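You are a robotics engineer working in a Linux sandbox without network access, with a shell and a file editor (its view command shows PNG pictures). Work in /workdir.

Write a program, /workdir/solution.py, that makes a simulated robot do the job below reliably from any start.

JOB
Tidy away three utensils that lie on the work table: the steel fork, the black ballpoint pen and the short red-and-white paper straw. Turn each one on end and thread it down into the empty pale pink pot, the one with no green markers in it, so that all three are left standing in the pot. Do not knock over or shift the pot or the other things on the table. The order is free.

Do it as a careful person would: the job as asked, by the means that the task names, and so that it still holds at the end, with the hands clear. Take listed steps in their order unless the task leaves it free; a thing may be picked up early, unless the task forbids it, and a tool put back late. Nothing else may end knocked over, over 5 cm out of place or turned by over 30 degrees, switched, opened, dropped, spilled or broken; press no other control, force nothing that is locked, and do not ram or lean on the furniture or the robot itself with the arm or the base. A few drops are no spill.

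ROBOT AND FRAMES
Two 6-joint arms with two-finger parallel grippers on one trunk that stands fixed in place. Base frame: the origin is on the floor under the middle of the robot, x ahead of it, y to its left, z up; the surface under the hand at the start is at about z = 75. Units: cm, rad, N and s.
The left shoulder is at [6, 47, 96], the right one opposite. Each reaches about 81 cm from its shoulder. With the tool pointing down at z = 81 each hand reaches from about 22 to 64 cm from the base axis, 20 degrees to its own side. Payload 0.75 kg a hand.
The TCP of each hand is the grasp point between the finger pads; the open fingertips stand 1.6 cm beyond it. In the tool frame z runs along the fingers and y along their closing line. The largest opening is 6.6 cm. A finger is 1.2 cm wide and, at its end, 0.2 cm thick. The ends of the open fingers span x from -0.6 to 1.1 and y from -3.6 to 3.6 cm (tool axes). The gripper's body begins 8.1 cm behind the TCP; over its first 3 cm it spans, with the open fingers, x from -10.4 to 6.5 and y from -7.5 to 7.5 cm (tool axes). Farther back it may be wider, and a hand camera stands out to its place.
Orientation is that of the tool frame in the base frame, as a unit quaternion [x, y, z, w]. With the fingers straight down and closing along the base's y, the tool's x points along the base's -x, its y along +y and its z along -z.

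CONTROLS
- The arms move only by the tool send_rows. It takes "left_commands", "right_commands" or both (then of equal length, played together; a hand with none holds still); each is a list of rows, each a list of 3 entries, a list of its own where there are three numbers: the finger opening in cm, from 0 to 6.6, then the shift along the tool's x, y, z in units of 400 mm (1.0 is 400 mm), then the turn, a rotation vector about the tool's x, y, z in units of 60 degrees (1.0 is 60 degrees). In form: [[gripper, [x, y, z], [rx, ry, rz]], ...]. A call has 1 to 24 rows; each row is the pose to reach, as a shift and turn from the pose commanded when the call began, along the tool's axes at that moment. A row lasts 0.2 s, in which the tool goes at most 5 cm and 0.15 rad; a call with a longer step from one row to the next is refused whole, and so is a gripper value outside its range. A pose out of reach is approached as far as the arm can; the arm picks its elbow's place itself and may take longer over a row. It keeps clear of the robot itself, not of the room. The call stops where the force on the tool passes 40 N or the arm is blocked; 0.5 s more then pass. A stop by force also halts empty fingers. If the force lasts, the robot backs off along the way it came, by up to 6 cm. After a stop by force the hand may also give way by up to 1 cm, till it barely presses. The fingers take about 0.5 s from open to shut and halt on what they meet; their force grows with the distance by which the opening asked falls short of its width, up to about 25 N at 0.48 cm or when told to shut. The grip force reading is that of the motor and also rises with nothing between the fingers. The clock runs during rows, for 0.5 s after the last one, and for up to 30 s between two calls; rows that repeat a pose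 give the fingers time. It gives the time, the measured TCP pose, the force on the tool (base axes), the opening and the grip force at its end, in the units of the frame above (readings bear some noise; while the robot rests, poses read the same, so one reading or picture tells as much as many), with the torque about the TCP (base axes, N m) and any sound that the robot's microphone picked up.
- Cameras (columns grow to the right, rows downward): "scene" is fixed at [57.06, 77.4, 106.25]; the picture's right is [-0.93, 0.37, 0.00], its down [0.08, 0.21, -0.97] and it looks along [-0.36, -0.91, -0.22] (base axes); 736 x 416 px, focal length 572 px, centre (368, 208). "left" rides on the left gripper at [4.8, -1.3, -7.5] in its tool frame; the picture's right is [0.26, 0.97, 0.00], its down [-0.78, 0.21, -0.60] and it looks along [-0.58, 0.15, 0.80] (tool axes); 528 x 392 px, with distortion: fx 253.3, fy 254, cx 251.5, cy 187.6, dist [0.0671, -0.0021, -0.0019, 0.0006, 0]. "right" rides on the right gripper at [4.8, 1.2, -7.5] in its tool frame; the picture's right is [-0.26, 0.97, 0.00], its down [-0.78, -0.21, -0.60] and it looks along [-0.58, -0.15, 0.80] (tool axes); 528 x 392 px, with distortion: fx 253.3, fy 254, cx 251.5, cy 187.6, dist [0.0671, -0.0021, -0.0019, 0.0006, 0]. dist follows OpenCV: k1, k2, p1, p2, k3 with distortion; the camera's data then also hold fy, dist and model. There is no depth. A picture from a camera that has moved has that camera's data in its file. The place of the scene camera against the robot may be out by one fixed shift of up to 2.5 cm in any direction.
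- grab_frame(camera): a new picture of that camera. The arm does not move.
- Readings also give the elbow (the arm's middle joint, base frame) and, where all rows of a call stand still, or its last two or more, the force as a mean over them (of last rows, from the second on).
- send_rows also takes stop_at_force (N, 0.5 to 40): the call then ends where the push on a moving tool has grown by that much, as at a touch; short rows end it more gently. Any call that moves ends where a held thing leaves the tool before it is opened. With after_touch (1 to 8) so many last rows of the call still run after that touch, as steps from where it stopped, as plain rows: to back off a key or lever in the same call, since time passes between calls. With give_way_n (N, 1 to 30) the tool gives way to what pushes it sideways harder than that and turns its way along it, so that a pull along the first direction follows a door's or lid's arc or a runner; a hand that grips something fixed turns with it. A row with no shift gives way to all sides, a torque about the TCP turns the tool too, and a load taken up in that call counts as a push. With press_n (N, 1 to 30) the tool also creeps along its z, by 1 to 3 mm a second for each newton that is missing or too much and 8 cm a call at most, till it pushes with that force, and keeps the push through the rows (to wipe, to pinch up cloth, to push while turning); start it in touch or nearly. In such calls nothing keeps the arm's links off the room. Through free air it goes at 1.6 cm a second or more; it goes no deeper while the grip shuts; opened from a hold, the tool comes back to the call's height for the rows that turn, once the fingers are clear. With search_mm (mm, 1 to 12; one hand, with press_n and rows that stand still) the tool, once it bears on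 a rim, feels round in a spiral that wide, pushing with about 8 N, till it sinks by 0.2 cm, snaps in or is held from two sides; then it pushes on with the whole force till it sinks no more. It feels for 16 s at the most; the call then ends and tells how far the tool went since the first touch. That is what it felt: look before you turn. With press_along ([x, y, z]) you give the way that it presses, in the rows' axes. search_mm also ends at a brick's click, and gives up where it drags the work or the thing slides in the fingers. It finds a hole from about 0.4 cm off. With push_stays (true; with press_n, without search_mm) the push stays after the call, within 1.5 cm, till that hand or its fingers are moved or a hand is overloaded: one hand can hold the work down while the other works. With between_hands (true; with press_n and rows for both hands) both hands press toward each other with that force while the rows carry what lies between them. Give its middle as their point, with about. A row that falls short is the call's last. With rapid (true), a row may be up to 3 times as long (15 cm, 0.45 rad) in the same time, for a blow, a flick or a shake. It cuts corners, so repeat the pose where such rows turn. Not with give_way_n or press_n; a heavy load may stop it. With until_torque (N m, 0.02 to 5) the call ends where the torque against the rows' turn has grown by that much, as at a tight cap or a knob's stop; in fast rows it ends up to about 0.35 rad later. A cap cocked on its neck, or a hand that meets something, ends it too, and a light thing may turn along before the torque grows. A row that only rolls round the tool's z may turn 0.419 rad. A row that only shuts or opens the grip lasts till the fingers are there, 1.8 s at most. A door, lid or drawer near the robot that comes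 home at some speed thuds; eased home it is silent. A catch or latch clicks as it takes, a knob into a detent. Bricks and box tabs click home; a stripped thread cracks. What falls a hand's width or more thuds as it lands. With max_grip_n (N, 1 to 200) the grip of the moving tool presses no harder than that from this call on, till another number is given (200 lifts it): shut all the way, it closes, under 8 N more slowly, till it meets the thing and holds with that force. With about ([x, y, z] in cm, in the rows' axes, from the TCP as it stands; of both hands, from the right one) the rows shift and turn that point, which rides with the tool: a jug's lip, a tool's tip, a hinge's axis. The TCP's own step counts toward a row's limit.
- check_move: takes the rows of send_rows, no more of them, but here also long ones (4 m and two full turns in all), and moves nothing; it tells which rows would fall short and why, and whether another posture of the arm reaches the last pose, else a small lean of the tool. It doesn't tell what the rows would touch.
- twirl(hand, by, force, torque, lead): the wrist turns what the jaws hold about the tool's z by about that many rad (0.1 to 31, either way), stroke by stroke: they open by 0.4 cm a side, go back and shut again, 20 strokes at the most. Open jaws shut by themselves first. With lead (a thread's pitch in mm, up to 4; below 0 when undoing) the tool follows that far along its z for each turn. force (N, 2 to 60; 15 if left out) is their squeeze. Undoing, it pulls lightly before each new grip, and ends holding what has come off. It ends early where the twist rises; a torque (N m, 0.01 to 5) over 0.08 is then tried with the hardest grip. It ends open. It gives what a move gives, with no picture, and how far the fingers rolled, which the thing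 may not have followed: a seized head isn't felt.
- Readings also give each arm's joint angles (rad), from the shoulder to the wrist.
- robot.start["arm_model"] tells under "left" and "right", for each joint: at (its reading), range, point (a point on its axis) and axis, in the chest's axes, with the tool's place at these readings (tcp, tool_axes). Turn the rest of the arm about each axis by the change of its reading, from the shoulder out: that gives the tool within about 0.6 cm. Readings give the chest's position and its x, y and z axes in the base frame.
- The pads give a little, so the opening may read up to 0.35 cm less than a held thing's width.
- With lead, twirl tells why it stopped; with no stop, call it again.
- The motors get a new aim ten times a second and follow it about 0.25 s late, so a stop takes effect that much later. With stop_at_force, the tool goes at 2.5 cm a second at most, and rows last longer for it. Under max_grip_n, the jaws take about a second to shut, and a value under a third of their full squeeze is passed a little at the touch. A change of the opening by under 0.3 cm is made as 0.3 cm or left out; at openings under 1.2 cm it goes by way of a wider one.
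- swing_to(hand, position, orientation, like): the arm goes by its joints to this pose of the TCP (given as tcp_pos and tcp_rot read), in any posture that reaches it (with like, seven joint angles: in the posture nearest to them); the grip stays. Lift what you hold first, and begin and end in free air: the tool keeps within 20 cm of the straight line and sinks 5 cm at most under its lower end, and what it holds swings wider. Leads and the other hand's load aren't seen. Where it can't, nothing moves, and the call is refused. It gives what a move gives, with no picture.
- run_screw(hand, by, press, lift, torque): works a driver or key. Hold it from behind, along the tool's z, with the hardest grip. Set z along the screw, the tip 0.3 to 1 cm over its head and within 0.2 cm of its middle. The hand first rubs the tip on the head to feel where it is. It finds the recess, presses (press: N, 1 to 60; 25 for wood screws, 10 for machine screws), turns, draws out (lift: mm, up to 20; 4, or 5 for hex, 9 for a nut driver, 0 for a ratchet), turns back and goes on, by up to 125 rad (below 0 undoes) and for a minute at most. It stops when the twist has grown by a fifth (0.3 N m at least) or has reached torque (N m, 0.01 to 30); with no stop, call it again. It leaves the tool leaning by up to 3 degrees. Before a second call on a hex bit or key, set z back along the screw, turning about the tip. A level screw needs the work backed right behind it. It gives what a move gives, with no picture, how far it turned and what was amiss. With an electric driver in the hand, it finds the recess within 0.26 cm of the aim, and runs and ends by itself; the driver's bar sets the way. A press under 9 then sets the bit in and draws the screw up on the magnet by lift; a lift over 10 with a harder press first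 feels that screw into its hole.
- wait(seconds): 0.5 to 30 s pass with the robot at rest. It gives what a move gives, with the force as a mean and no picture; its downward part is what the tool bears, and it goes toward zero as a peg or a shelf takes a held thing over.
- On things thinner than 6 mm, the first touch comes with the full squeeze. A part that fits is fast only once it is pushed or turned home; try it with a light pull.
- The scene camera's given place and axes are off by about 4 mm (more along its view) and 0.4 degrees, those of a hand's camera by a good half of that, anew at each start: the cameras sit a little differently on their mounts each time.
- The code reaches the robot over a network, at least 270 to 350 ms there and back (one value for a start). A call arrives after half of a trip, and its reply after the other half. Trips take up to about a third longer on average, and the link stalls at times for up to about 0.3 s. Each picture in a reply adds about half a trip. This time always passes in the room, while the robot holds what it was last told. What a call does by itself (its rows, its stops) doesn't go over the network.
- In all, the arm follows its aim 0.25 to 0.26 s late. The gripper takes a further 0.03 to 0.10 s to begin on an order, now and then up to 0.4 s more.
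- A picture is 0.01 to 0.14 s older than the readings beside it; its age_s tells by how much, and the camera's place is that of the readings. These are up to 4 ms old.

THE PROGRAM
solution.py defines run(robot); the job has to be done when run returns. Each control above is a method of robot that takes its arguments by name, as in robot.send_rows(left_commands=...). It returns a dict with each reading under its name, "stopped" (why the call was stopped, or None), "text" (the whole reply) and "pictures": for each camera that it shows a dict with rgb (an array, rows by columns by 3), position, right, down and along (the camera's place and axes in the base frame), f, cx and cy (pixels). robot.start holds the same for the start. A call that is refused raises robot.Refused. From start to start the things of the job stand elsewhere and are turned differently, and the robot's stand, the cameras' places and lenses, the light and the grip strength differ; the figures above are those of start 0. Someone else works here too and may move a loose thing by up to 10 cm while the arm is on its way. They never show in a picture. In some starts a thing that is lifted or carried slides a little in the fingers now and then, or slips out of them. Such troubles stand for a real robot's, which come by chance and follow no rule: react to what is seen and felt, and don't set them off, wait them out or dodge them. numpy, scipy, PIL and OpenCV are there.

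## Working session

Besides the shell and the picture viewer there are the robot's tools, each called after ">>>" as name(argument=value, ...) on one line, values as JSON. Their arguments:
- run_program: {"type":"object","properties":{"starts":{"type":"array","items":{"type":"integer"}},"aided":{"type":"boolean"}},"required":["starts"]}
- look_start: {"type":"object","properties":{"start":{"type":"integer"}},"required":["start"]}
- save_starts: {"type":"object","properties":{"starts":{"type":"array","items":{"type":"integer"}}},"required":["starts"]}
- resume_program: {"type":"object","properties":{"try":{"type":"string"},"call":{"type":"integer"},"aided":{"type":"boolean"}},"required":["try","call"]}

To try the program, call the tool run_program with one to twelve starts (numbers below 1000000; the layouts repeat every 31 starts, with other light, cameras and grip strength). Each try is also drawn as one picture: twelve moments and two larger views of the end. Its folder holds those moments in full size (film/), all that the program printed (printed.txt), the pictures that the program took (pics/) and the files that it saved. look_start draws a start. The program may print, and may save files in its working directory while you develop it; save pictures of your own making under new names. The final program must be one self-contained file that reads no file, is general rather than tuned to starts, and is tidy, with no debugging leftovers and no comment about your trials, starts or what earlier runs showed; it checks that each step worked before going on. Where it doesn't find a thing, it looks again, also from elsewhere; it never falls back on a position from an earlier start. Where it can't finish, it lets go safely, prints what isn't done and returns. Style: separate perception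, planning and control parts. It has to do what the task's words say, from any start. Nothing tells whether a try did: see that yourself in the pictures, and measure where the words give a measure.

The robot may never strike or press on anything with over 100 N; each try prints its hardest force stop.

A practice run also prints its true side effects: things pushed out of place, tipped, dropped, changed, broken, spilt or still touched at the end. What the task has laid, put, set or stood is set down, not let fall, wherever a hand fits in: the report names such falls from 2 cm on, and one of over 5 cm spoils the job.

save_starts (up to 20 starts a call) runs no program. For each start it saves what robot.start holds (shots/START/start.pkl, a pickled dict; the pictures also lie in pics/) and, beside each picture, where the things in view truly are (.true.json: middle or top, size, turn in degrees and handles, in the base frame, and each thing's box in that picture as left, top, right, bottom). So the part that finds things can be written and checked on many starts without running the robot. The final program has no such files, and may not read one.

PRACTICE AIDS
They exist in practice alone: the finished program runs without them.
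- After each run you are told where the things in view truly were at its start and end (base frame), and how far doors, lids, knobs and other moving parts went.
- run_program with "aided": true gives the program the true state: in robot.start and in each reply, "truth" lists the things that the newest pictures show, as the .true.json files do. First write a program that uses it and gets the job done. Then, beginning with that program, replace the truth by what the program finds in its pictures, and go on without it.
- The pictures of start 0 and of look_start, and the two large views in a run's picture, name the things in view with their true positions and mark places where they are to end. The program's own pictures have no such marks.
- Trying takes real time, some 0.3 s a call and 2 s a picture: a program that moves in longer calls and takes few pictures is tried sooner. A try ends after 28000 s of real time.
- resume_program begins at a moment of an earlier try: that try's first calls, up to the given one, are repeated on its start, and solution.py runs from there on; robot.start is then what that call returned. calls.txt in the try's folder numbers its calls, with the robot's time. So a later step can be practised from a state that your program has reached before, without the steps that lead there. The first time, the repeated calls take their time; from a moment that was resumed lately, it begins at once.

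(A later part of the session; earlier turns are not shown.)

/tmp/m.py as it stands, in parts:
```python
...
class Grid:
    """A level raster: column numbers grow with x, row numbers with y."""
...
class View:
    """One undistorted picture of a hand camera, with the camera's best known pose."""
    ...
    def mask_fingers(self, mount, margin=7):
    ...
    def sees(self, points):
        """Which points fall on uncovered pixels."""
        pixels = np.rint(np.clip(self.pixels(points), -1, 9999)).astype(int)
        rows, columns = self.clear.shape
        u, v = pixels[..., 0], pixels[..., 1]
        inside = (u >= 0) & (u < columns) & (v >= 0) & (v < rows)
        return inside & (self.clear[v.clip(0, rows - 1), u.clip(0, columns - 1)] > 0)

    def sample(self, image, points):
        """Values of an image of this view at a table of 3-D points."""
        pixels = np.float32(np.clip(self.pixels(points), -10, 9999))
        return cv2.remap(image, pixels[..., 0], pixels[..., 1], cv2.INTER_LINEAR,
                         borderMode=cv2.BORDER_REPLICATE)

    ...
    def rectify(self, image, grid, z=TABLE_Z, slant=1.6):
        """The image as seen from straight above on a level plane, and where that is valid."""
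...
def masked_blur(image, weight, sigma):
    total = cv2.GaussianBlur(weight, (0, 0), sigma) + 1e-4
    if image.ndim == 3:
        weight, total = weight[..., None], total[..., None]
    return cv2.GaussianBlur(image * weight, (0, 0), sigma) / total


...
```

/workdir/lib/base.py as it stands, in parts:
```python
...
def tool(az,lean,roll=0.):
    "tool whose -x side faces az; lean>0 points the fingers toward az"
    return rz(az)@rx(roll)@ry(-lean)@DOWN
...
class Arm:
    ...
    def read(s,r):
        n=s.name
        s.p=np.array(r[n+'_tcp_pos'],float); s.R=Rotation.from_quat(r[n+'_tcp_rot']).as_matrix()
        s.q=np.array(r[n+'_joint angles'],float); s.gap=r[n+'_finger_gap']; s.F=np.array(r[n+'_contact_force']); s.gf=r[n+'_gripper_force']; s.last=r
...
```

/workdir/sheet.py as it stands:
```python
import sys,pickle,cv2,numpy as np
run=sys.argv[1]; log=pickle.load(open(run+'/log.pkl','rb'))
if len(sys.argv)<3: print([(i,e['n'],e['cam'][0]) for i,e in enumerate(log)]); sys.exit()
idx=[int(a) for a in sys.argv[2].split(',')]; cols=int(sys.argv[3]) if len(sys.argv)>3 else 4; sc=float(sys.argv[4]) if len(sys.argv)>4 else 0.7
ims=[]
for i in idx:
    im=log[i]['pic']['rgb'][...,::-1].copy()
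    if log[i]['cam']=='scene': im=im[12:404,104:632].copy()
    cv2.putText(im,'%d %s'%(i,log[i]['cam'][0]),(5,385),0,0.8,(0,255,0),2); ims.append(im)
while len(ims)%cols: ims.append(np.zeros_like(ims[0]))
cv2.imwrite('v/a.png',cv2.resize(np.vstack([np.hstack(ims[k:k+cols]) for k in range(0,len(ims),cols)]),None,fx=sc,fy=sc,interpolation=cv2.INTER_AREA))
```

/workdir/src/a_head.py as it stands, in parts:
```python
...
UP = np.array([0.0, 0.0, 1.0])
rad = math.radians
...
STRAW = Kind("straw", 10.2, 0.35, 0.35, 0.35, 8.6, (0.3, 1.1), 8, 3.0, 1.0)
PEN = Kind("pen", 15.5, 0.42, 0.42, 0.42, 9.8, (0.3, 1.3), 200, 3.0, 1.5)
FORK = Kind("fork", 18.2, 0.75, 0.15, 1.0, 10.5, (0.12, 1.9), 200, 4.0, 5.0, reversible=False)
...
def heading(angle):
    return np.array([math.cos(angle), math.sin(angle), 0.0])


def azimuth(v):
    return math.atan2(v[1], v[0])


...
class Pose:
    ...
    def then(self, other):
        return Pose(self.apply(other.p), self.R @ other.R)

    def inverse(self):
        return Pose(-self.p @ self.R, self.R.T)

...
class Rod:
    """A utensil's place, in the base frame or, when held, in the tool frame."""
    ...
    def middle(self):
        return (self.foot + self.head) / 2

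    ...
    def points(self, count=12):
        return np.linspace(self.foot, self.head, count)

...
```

```bash
cd /workdir; python sheet.py runs/009_start48 | tr -d "' " | cut -c200-; ls runs/009_start48 runs/009_start48/film; sed -n 105,114p runs/009_start48/calls.txt | cut -c1-200
```

```text
(21,58,r),(22,60,r),(23,63,r),(24,67,r),(25,69,r),(26,72,r),(27,74,r),(28,76,r),(29,80,r),(30,82,r),(31,85,r),(32,89,r),(33,91,r),(34,101,r),(35,104,r),(36,109,r),(37,113,r),(38,118,r),(39,124,r),(40,128,r),(41,132,r),(42,138,r),(43,142,r),(44,147,r),(45,154,r),(46,156,r),(47,160,r),(48,163,r),(49,165,r),(50,169,r)]
runs/009_start48:
calls.txt
film
film.png
log.pkl
notes.txt
pics
printed.txt
solution.py
start.pkl

runs/009_start48/film:
00_0s.png
01_22s.png
02_49s.png
03_69s.png
04_89s.png
05_116s.png
06_140s.png
07_179s.png
08_212s.png
09_255s.png
10_317s.png
11_370s.png
105 235.6 s send_rows
106 236.9 s send_rows
107 238.2 s send_rows
108 240.5 s send_rows
109 240.9 s grab_frame
110 243.6 s send_rows
111 245.3 s send_rows
112 250.3 s send_rows
113 250.7 s grab_frame
114 254.9 s send_rows
```

```bash
cd /workdir; python sheet.py runs/009_start48 30,31,32,33,34,35,36,37,38,39,40,45 4 0.72
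```

```text
(no output)
```

View /workdir/v/a.png

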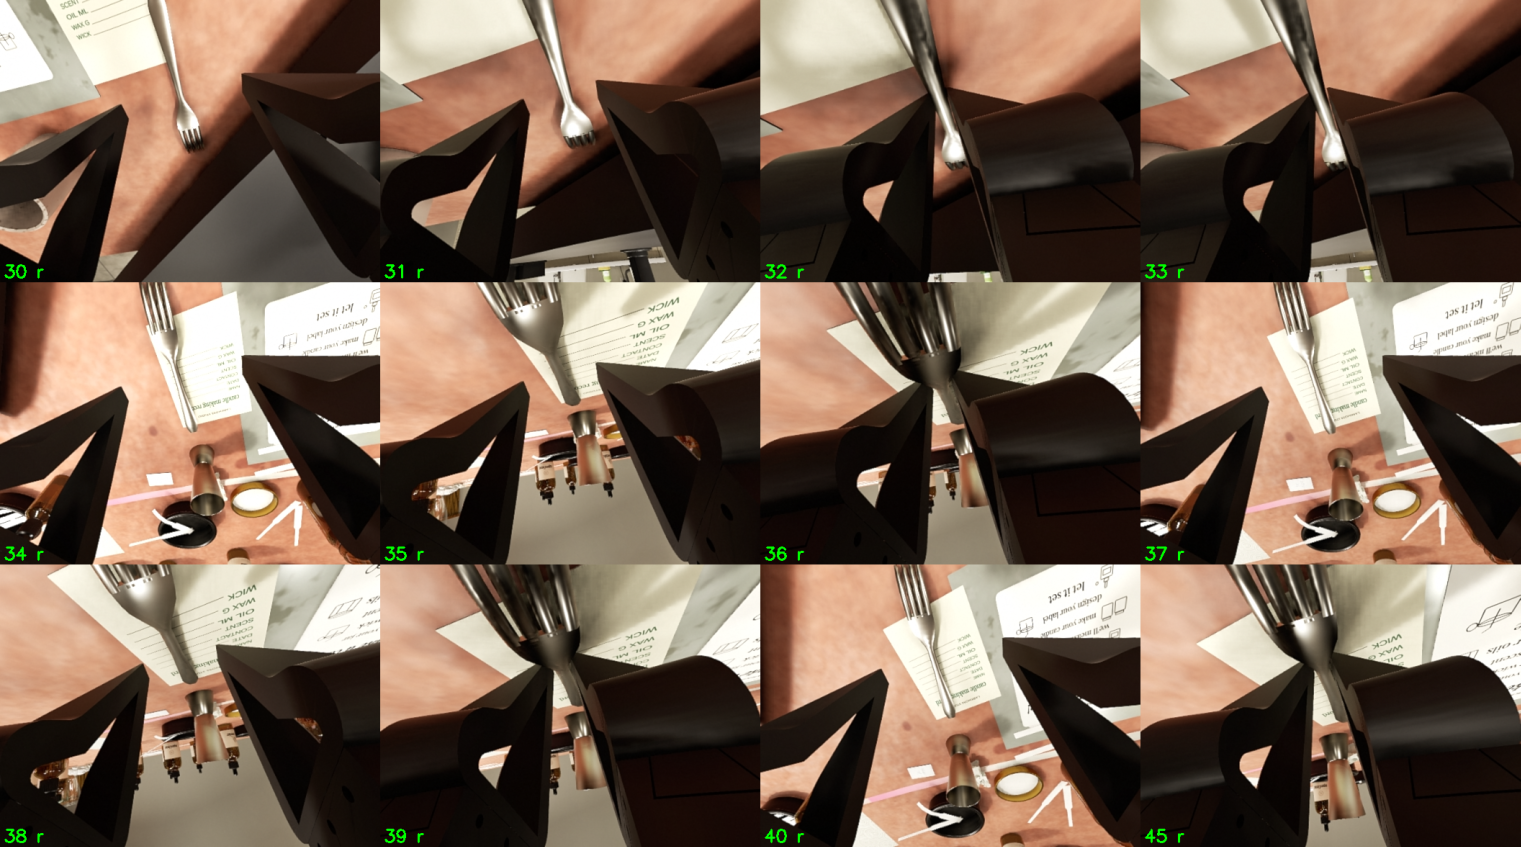

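```bash
cd /workdir; cat > lib/data.py <<'E'
import pickle,glob,os,sys,time
for f in ('a_head','b_map'): exec(open(f'/workdir/src/{f}.py').read())
if os.path.exists('/workdir/src/c_find.py'): exec(open('/workdir/src/c_find.py').read())
np.set_printoptions(suppress=True,precision=2,linewidth=170)
TN={'straw':'paper straw','pen':'ballpoint pen','fork':'fork'}
def load(run):
    log=pickle.load(open(run+'/log.pkl','rb')); out=[]
    for i,e in enumerate(log):
        if 'camera' not in e: continue
        v=View(e['pic'],e['cam'],e['gap']); v.camera=Pose(*e['camera']); v.tool=Pose(*e['tool'])
        v.mask_fingers(v.tool.inverse().then(v.camera)); v.e=e; v.i=i; out.append(v)
    return out
def true_rod(v,k):
    t=v.e['truth'].get(TN[k.name])
    if t is None: return None
    c=np.array(t['centre'],float); u=heading(rad(t['yaw'])); c[2]=t['foot_top_z'][0]+k.foot_rise
    return Rod(k,c+u*k.length/2,c-u*k.length/2)
def strip(v,rod,half=2.5,cell=0.05,z=None,extra=2):
    u=heading(azimuth(rod.footward)); n=np.cross(UP,u); L=rod.kind.length/2+extra
    a,b=np.meshgrid(np.arange(-L,L,cell),np.arange(-half,half,cell))
    P=rod.middle+a[...,None]*u+b[...,None]*n
    if z is not None: P[...,2]=z
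    im=v.sample(v.rgb,P); im[~v.sees(P)]//=4; return im
def save(name,ims,cols,scale=1):
    h=max(i.shape[0] for i in ims); w=max(i.shape[1] for i in ims)
    ims=[np.pad(i if i.ndim==3 else np.dstack([i]*3),((0,h-i.shape[0]+2),(0,w-i.shape[1]+2),(0,0))) for i in ims]
    while len(ims)%cols: ims.append(np.zeros_like(ims[0]))
    im=np.vstack([np.hstack(ims[k:k+cols]) for k in range(0,len(ims),cols)])
    cv2.imwrite('/workdir/v/'+name,cv2.resize(np.uint8(im[...,::-1]),None,fx=scale,fy=scale,interpolation=cv2.INTER_AREA))
RUNS=sorted(glob.glob('/workdir/runs/00[89]_*'))
E
cat > lib/t1.py <<'E'
exec(open('lib/data.py').read())
ims=[]
for run in RUNS:
    V=load(run)
    for k in (FORK,PEN,STRAW):
        c=[(np.linalg.norm(v.camera.p-true_rod(v,k).middle)+10*(1-v.sees(true_rod(v,k).points()).mean())*3,v.i) for v in V if v.e.get('search') and true_rod(v,k) and true_rod(v,k).middle[2]<75.7 and v.e['truth'][TN[k.name]]['foot_top_z'][1]<77]
        v=V[min(c)[1]]; ims.append(strip(v,true_rod(v,k),2.0,0.045,75.7 if k is FORK else None))
save('a.png',ims,3)
E
python lib/t1.py
```

```text
(no output)
```

View /workdir/v/a.png

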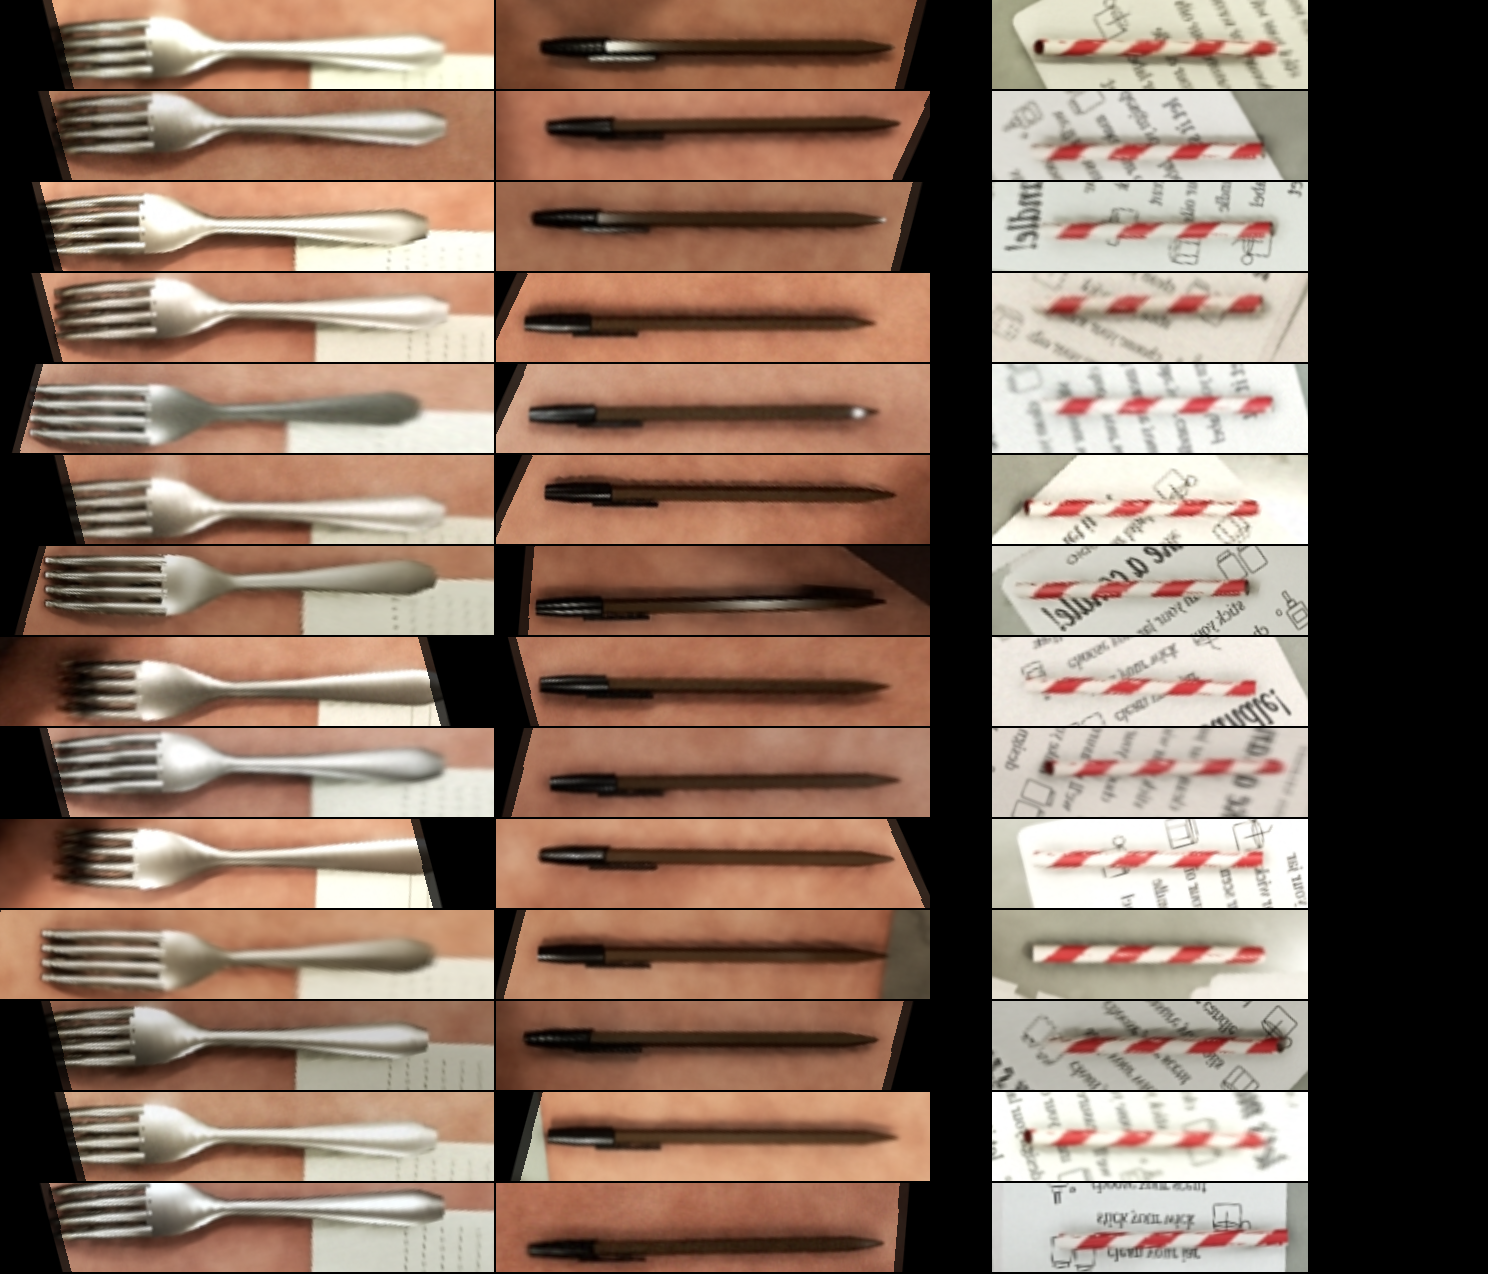

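```bash
cd /workdir; head -8 runs/009_start35/notes.txt | cut -c1-140; cat > lib/t2.py <<'E'
exec(open('lib/data.py').read())
ims=[]
for run,idx in (('runs/009_start35',(14,15,16,17,18)),('runs/009_start51',(14,15,16,17,18,19,20,21,22,23,24))):
    V=load(run)
    for i in idx:
        im=V[i].rgb.copy(); cv2.putText(im,'%s %d n%d'%(run[-2:],i,V[i].e['n']),(5,385),0,0.8,(0,255,0),2); ims.append(im)
save('a.png',ims,4,0.72)
E
python lib/t2.py
```

```text
 38   grasp straw left lean 40 cost 6.9 
 40   above miss [ 0.12 -0.1   0.04]
 41   trimmed [ 0.09 -0.11  0.02]
 44   settled [ 0.16 -0.06 -0.06]
 46    closed gap 0.65 true-pred(tool) [-0.16 -0.27 -0.13] tilt 43 pred -0 yaw 95.0 pred -86 foot z 75.1 pred 75.5
 48    lifted gap 0.65 true-pred(tool) [-0.09 -0.24 -0.09] tilt 44 pred 0 yaw 95.0 pred -86 foot z 77.9 pred 78.3
 51    standoff gap 0.65 true-pred(tool) [-0.78 -0.18  0.24] tilt 73 pred 65 yaw 1.0 pred 180 foot z 85.3 pred 86.1
 51   insert turn -0 lean 40 cost 0.5
```

View /workdir/v/a.png

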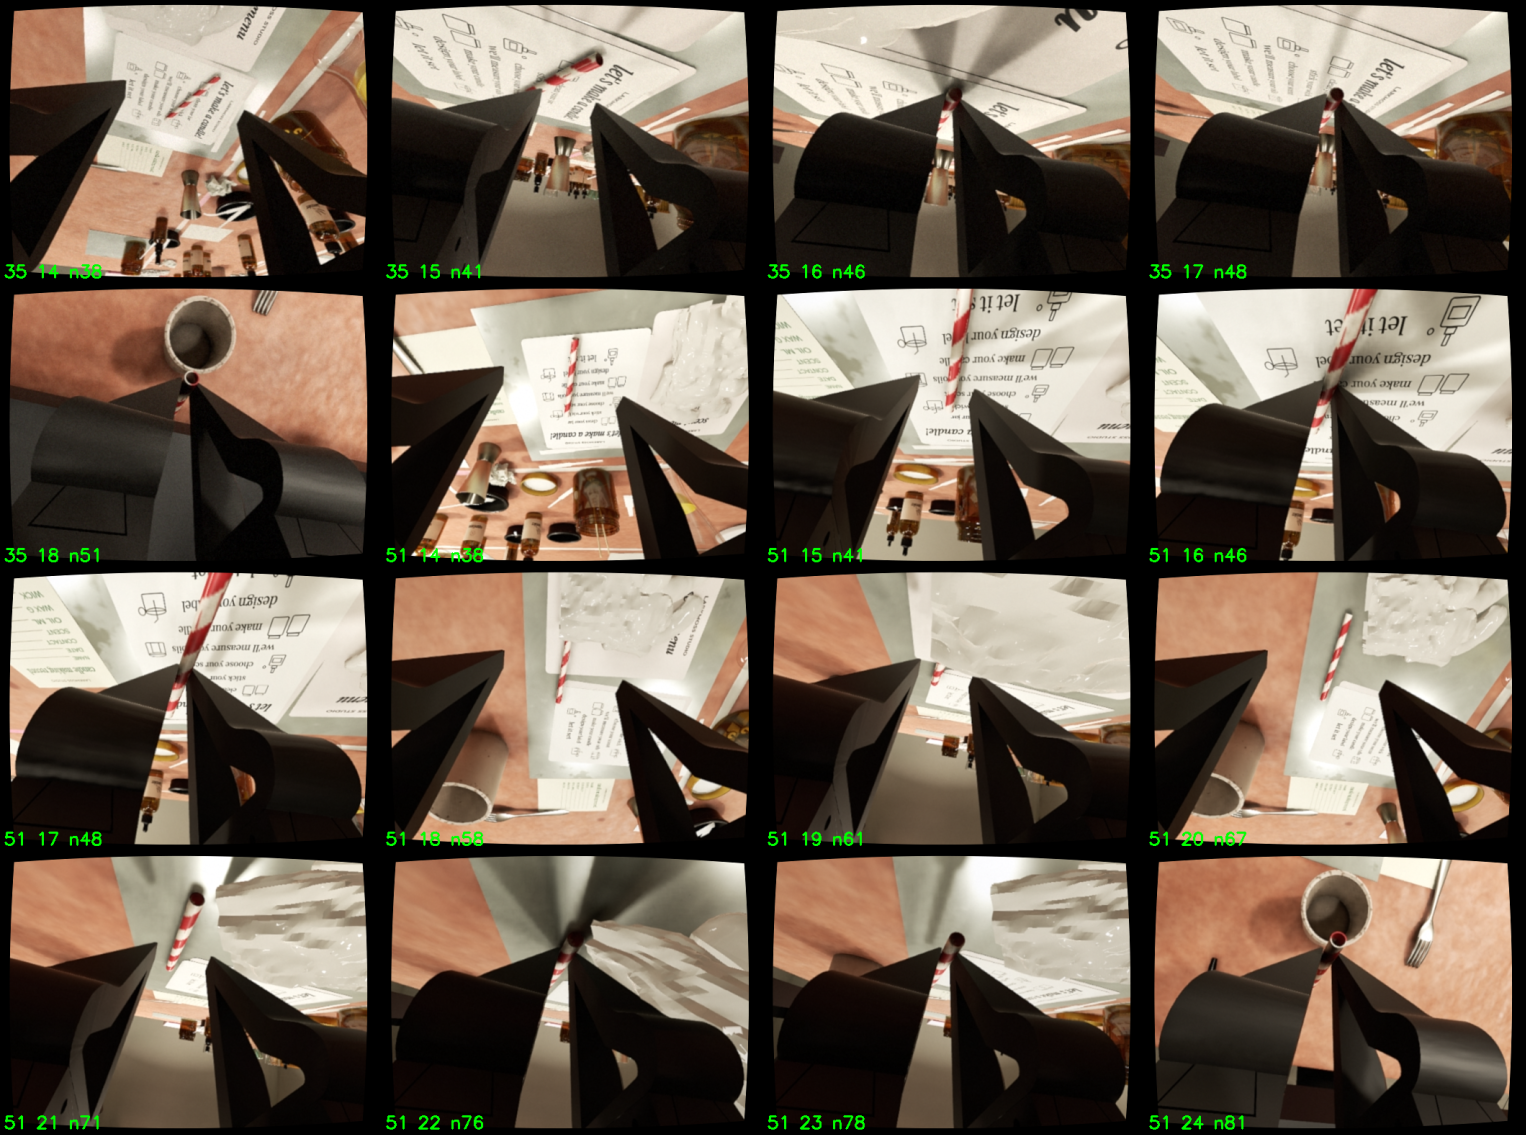

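```bash
cd /workdir; ls runs/009_start35/film runs/009_start51/film; python - <<'E'
import cv2,glob,numpy as np
rows=[]
for s in (35,51):
    f=sorted(glob.glob(f'runs/009_start{s}/film/*.png')); a,b=cv2.imread(f[0]),cv2.imread(f[-1]); print(a.shape)
    rows.append(np.hstack([a,b]))
cv2.imwrite('v/a.png',np.vstack(rows))
E
```

```text
runs/009_start35/film:
00_0s.png
01_21s.png
02_41s.png
03_62s.png
04_78s.png
05_97s.png
06_126s.png
07_152s.png
08_179s.png
09_211s.png
10_251s.png
11_283s.png

runs/009_start51/film:
00_0s.png
01_20s.png
02_40s.png
03_60s.png
04_83s.png
05_101s.png
06_127s.png
07_151s.png
08_184s.png
09_219s.png
10_262s.png
11_300s.png
(400, 640, 3)
(400, 640, 3)
```

View /workdir/v/a.png

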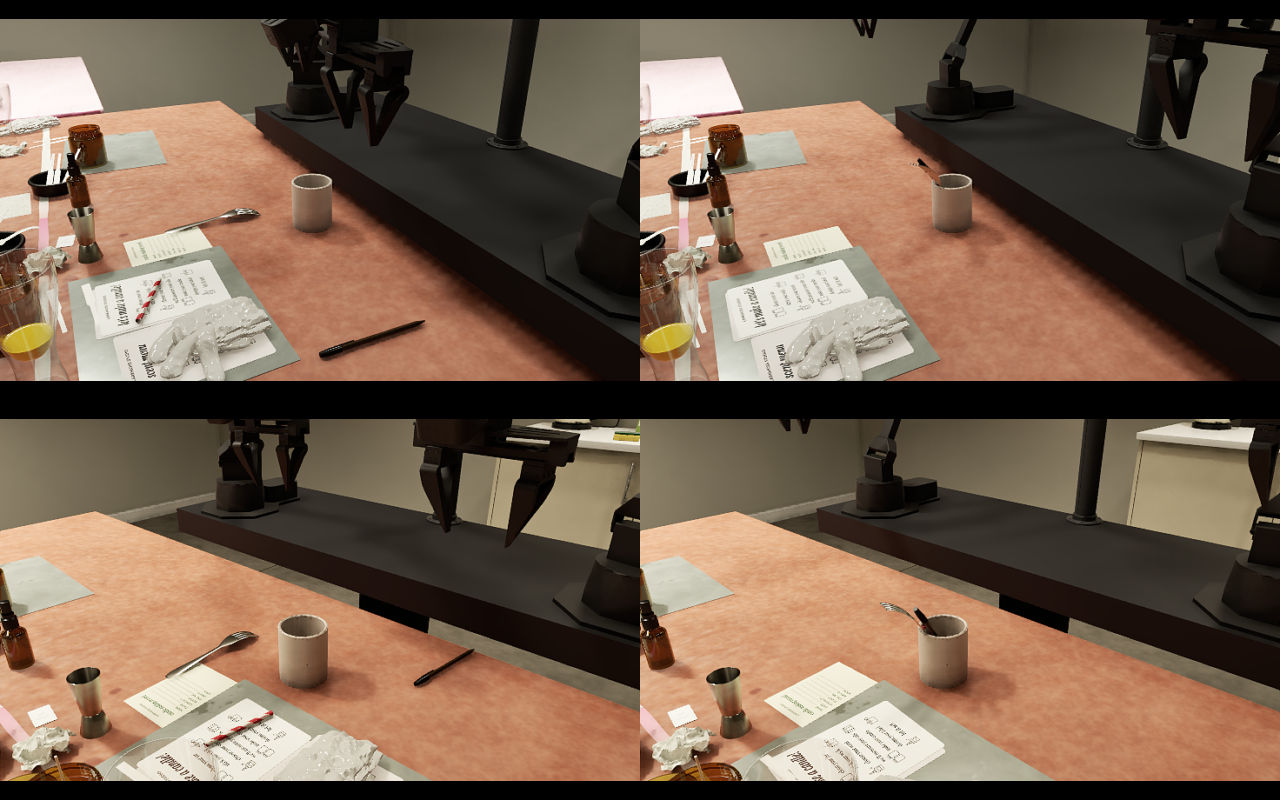

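```bash
cd /workdir; python - <<'E'
import cv2,glob,numpy as np
f=sorted(glob.glob(f'runs/009_start35/film/*.png'))
ims=[cv2.resize(cv2.imread(f[k])[190:385,0:240],None,fx=2,fy=2,interpolation=cv2.INTER_CUBIC) for k in (0,4,5,6,9,11)]
cv2.imwrite('v/a.png',np.vstack([np.hstack(ims[:3]),np.hstack(ims[3:])]))
E
sed -n 36,50p runs/009_start35/calls.txt | tr '\n' ';'
```

```text
36 84.9 s send_rows;37 89.7 s send_rows;38 90.0 s grab_frame;39 93.0 s send_rows;40 94.5 s send_rows;41 95.0 s grab_frame;42 97.2 s send_rows;43 98.5 s send_rows;44 99.7 s send_rows;45 103.4 s send_rows;46 103.8 s grab_frame;47 106.0 s send_rows;48 106.4 s grab_frame;49 112.4 s send_rows;50 115.2 s send_rows;
```

View /workdir/v/a.png

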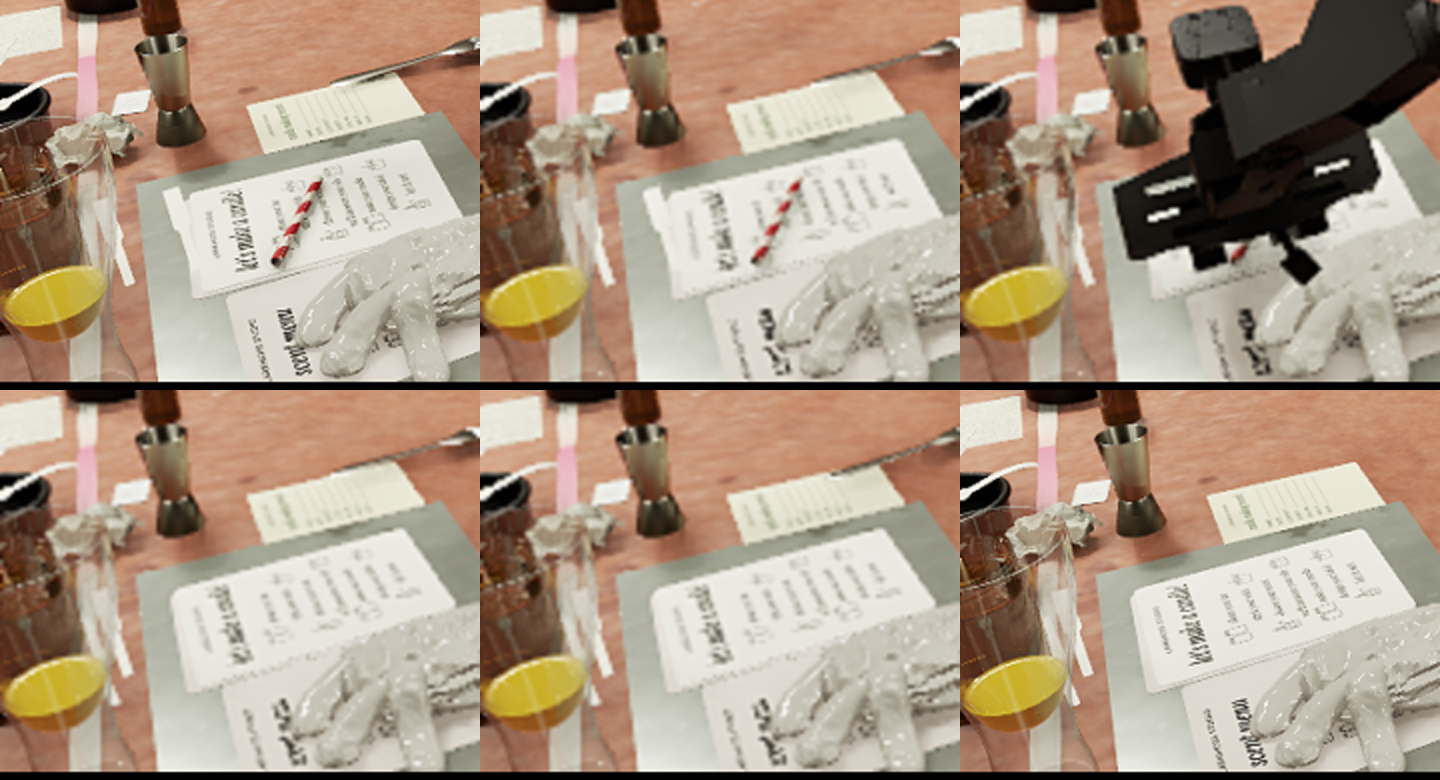

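```bash
cd /workdir; cat > lib/t3.py <<'E'
exec(open('lib/data.py').read())
G=Grid((18,-60),(88,62),0.25)
def band(v,z):
    grey=np.log(np.float32(v.rgb).mean(axis=2)+10)
    flat,valid=v.rectify(grey,G,z,slant=1.5); w=np.float32(valid)
    return (masked_blur(flat,w,1.0)-masked_blur(flat,w,3.5))*w,w
ims=[]
for run in [RUNS[k] for k in (0,3,7,10)]:
    V=load(run)[:15]; t=time.time()
    col=[v.rectify(v.rgb,G) for v in V]
    mos=np.nanmedian(np.array([np.where(m[...,None],c,np.nan) for c,m in col],np.float32),axis=0)
    B=[band(v,75.1) for v in V]; R=[]
    for i,j in itertools.combinations(range(len(V)),2):
        if np.linalg.norm(V[i].camera.p-V[j].camera.p)<8: continue
        (a,wa),(b,wb)=B[i],B[j]; w=wa*wb
        if w.sum()<500: continue
        ww=cv2.blur(w,(9,9)); r=cv2.blur((a-b)**2*w,(9,9))/(cv2.blur((a*a+b*b)*w,(9,9))+1e-4*ww+1e-9)
        R.append(np.where(ww>0.7,r,np.nan))
    R=np.array(R); n=np.isfinite(R).sum(0); q=np.nanmin(R,axis=0)
    print(run,len(R),time.time()-t)
    ims+= [np.nan_to_num(mos),np.nan_to_num(cv2.applyColorMap(np.uint8(np.clip(np.nan_to_num(q),0,1)*255),cv2.COLORMAP_JET)[...,::-1]*(n>0)[...,None])]
save('a.png',ims,4,1.15)
E
python lib/t3.py 2>&1 | grep -v -i -e warn -e nan
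```

```text
/workdir/runs/008_start0 81 0.4961850643157959
/workdir/runs/009_start35 83 0.40955305099487305
/workdir/runs/009_start41 81 0.3664977550506592
/workdir/runs/009_start51 83 0.400726318359375
```

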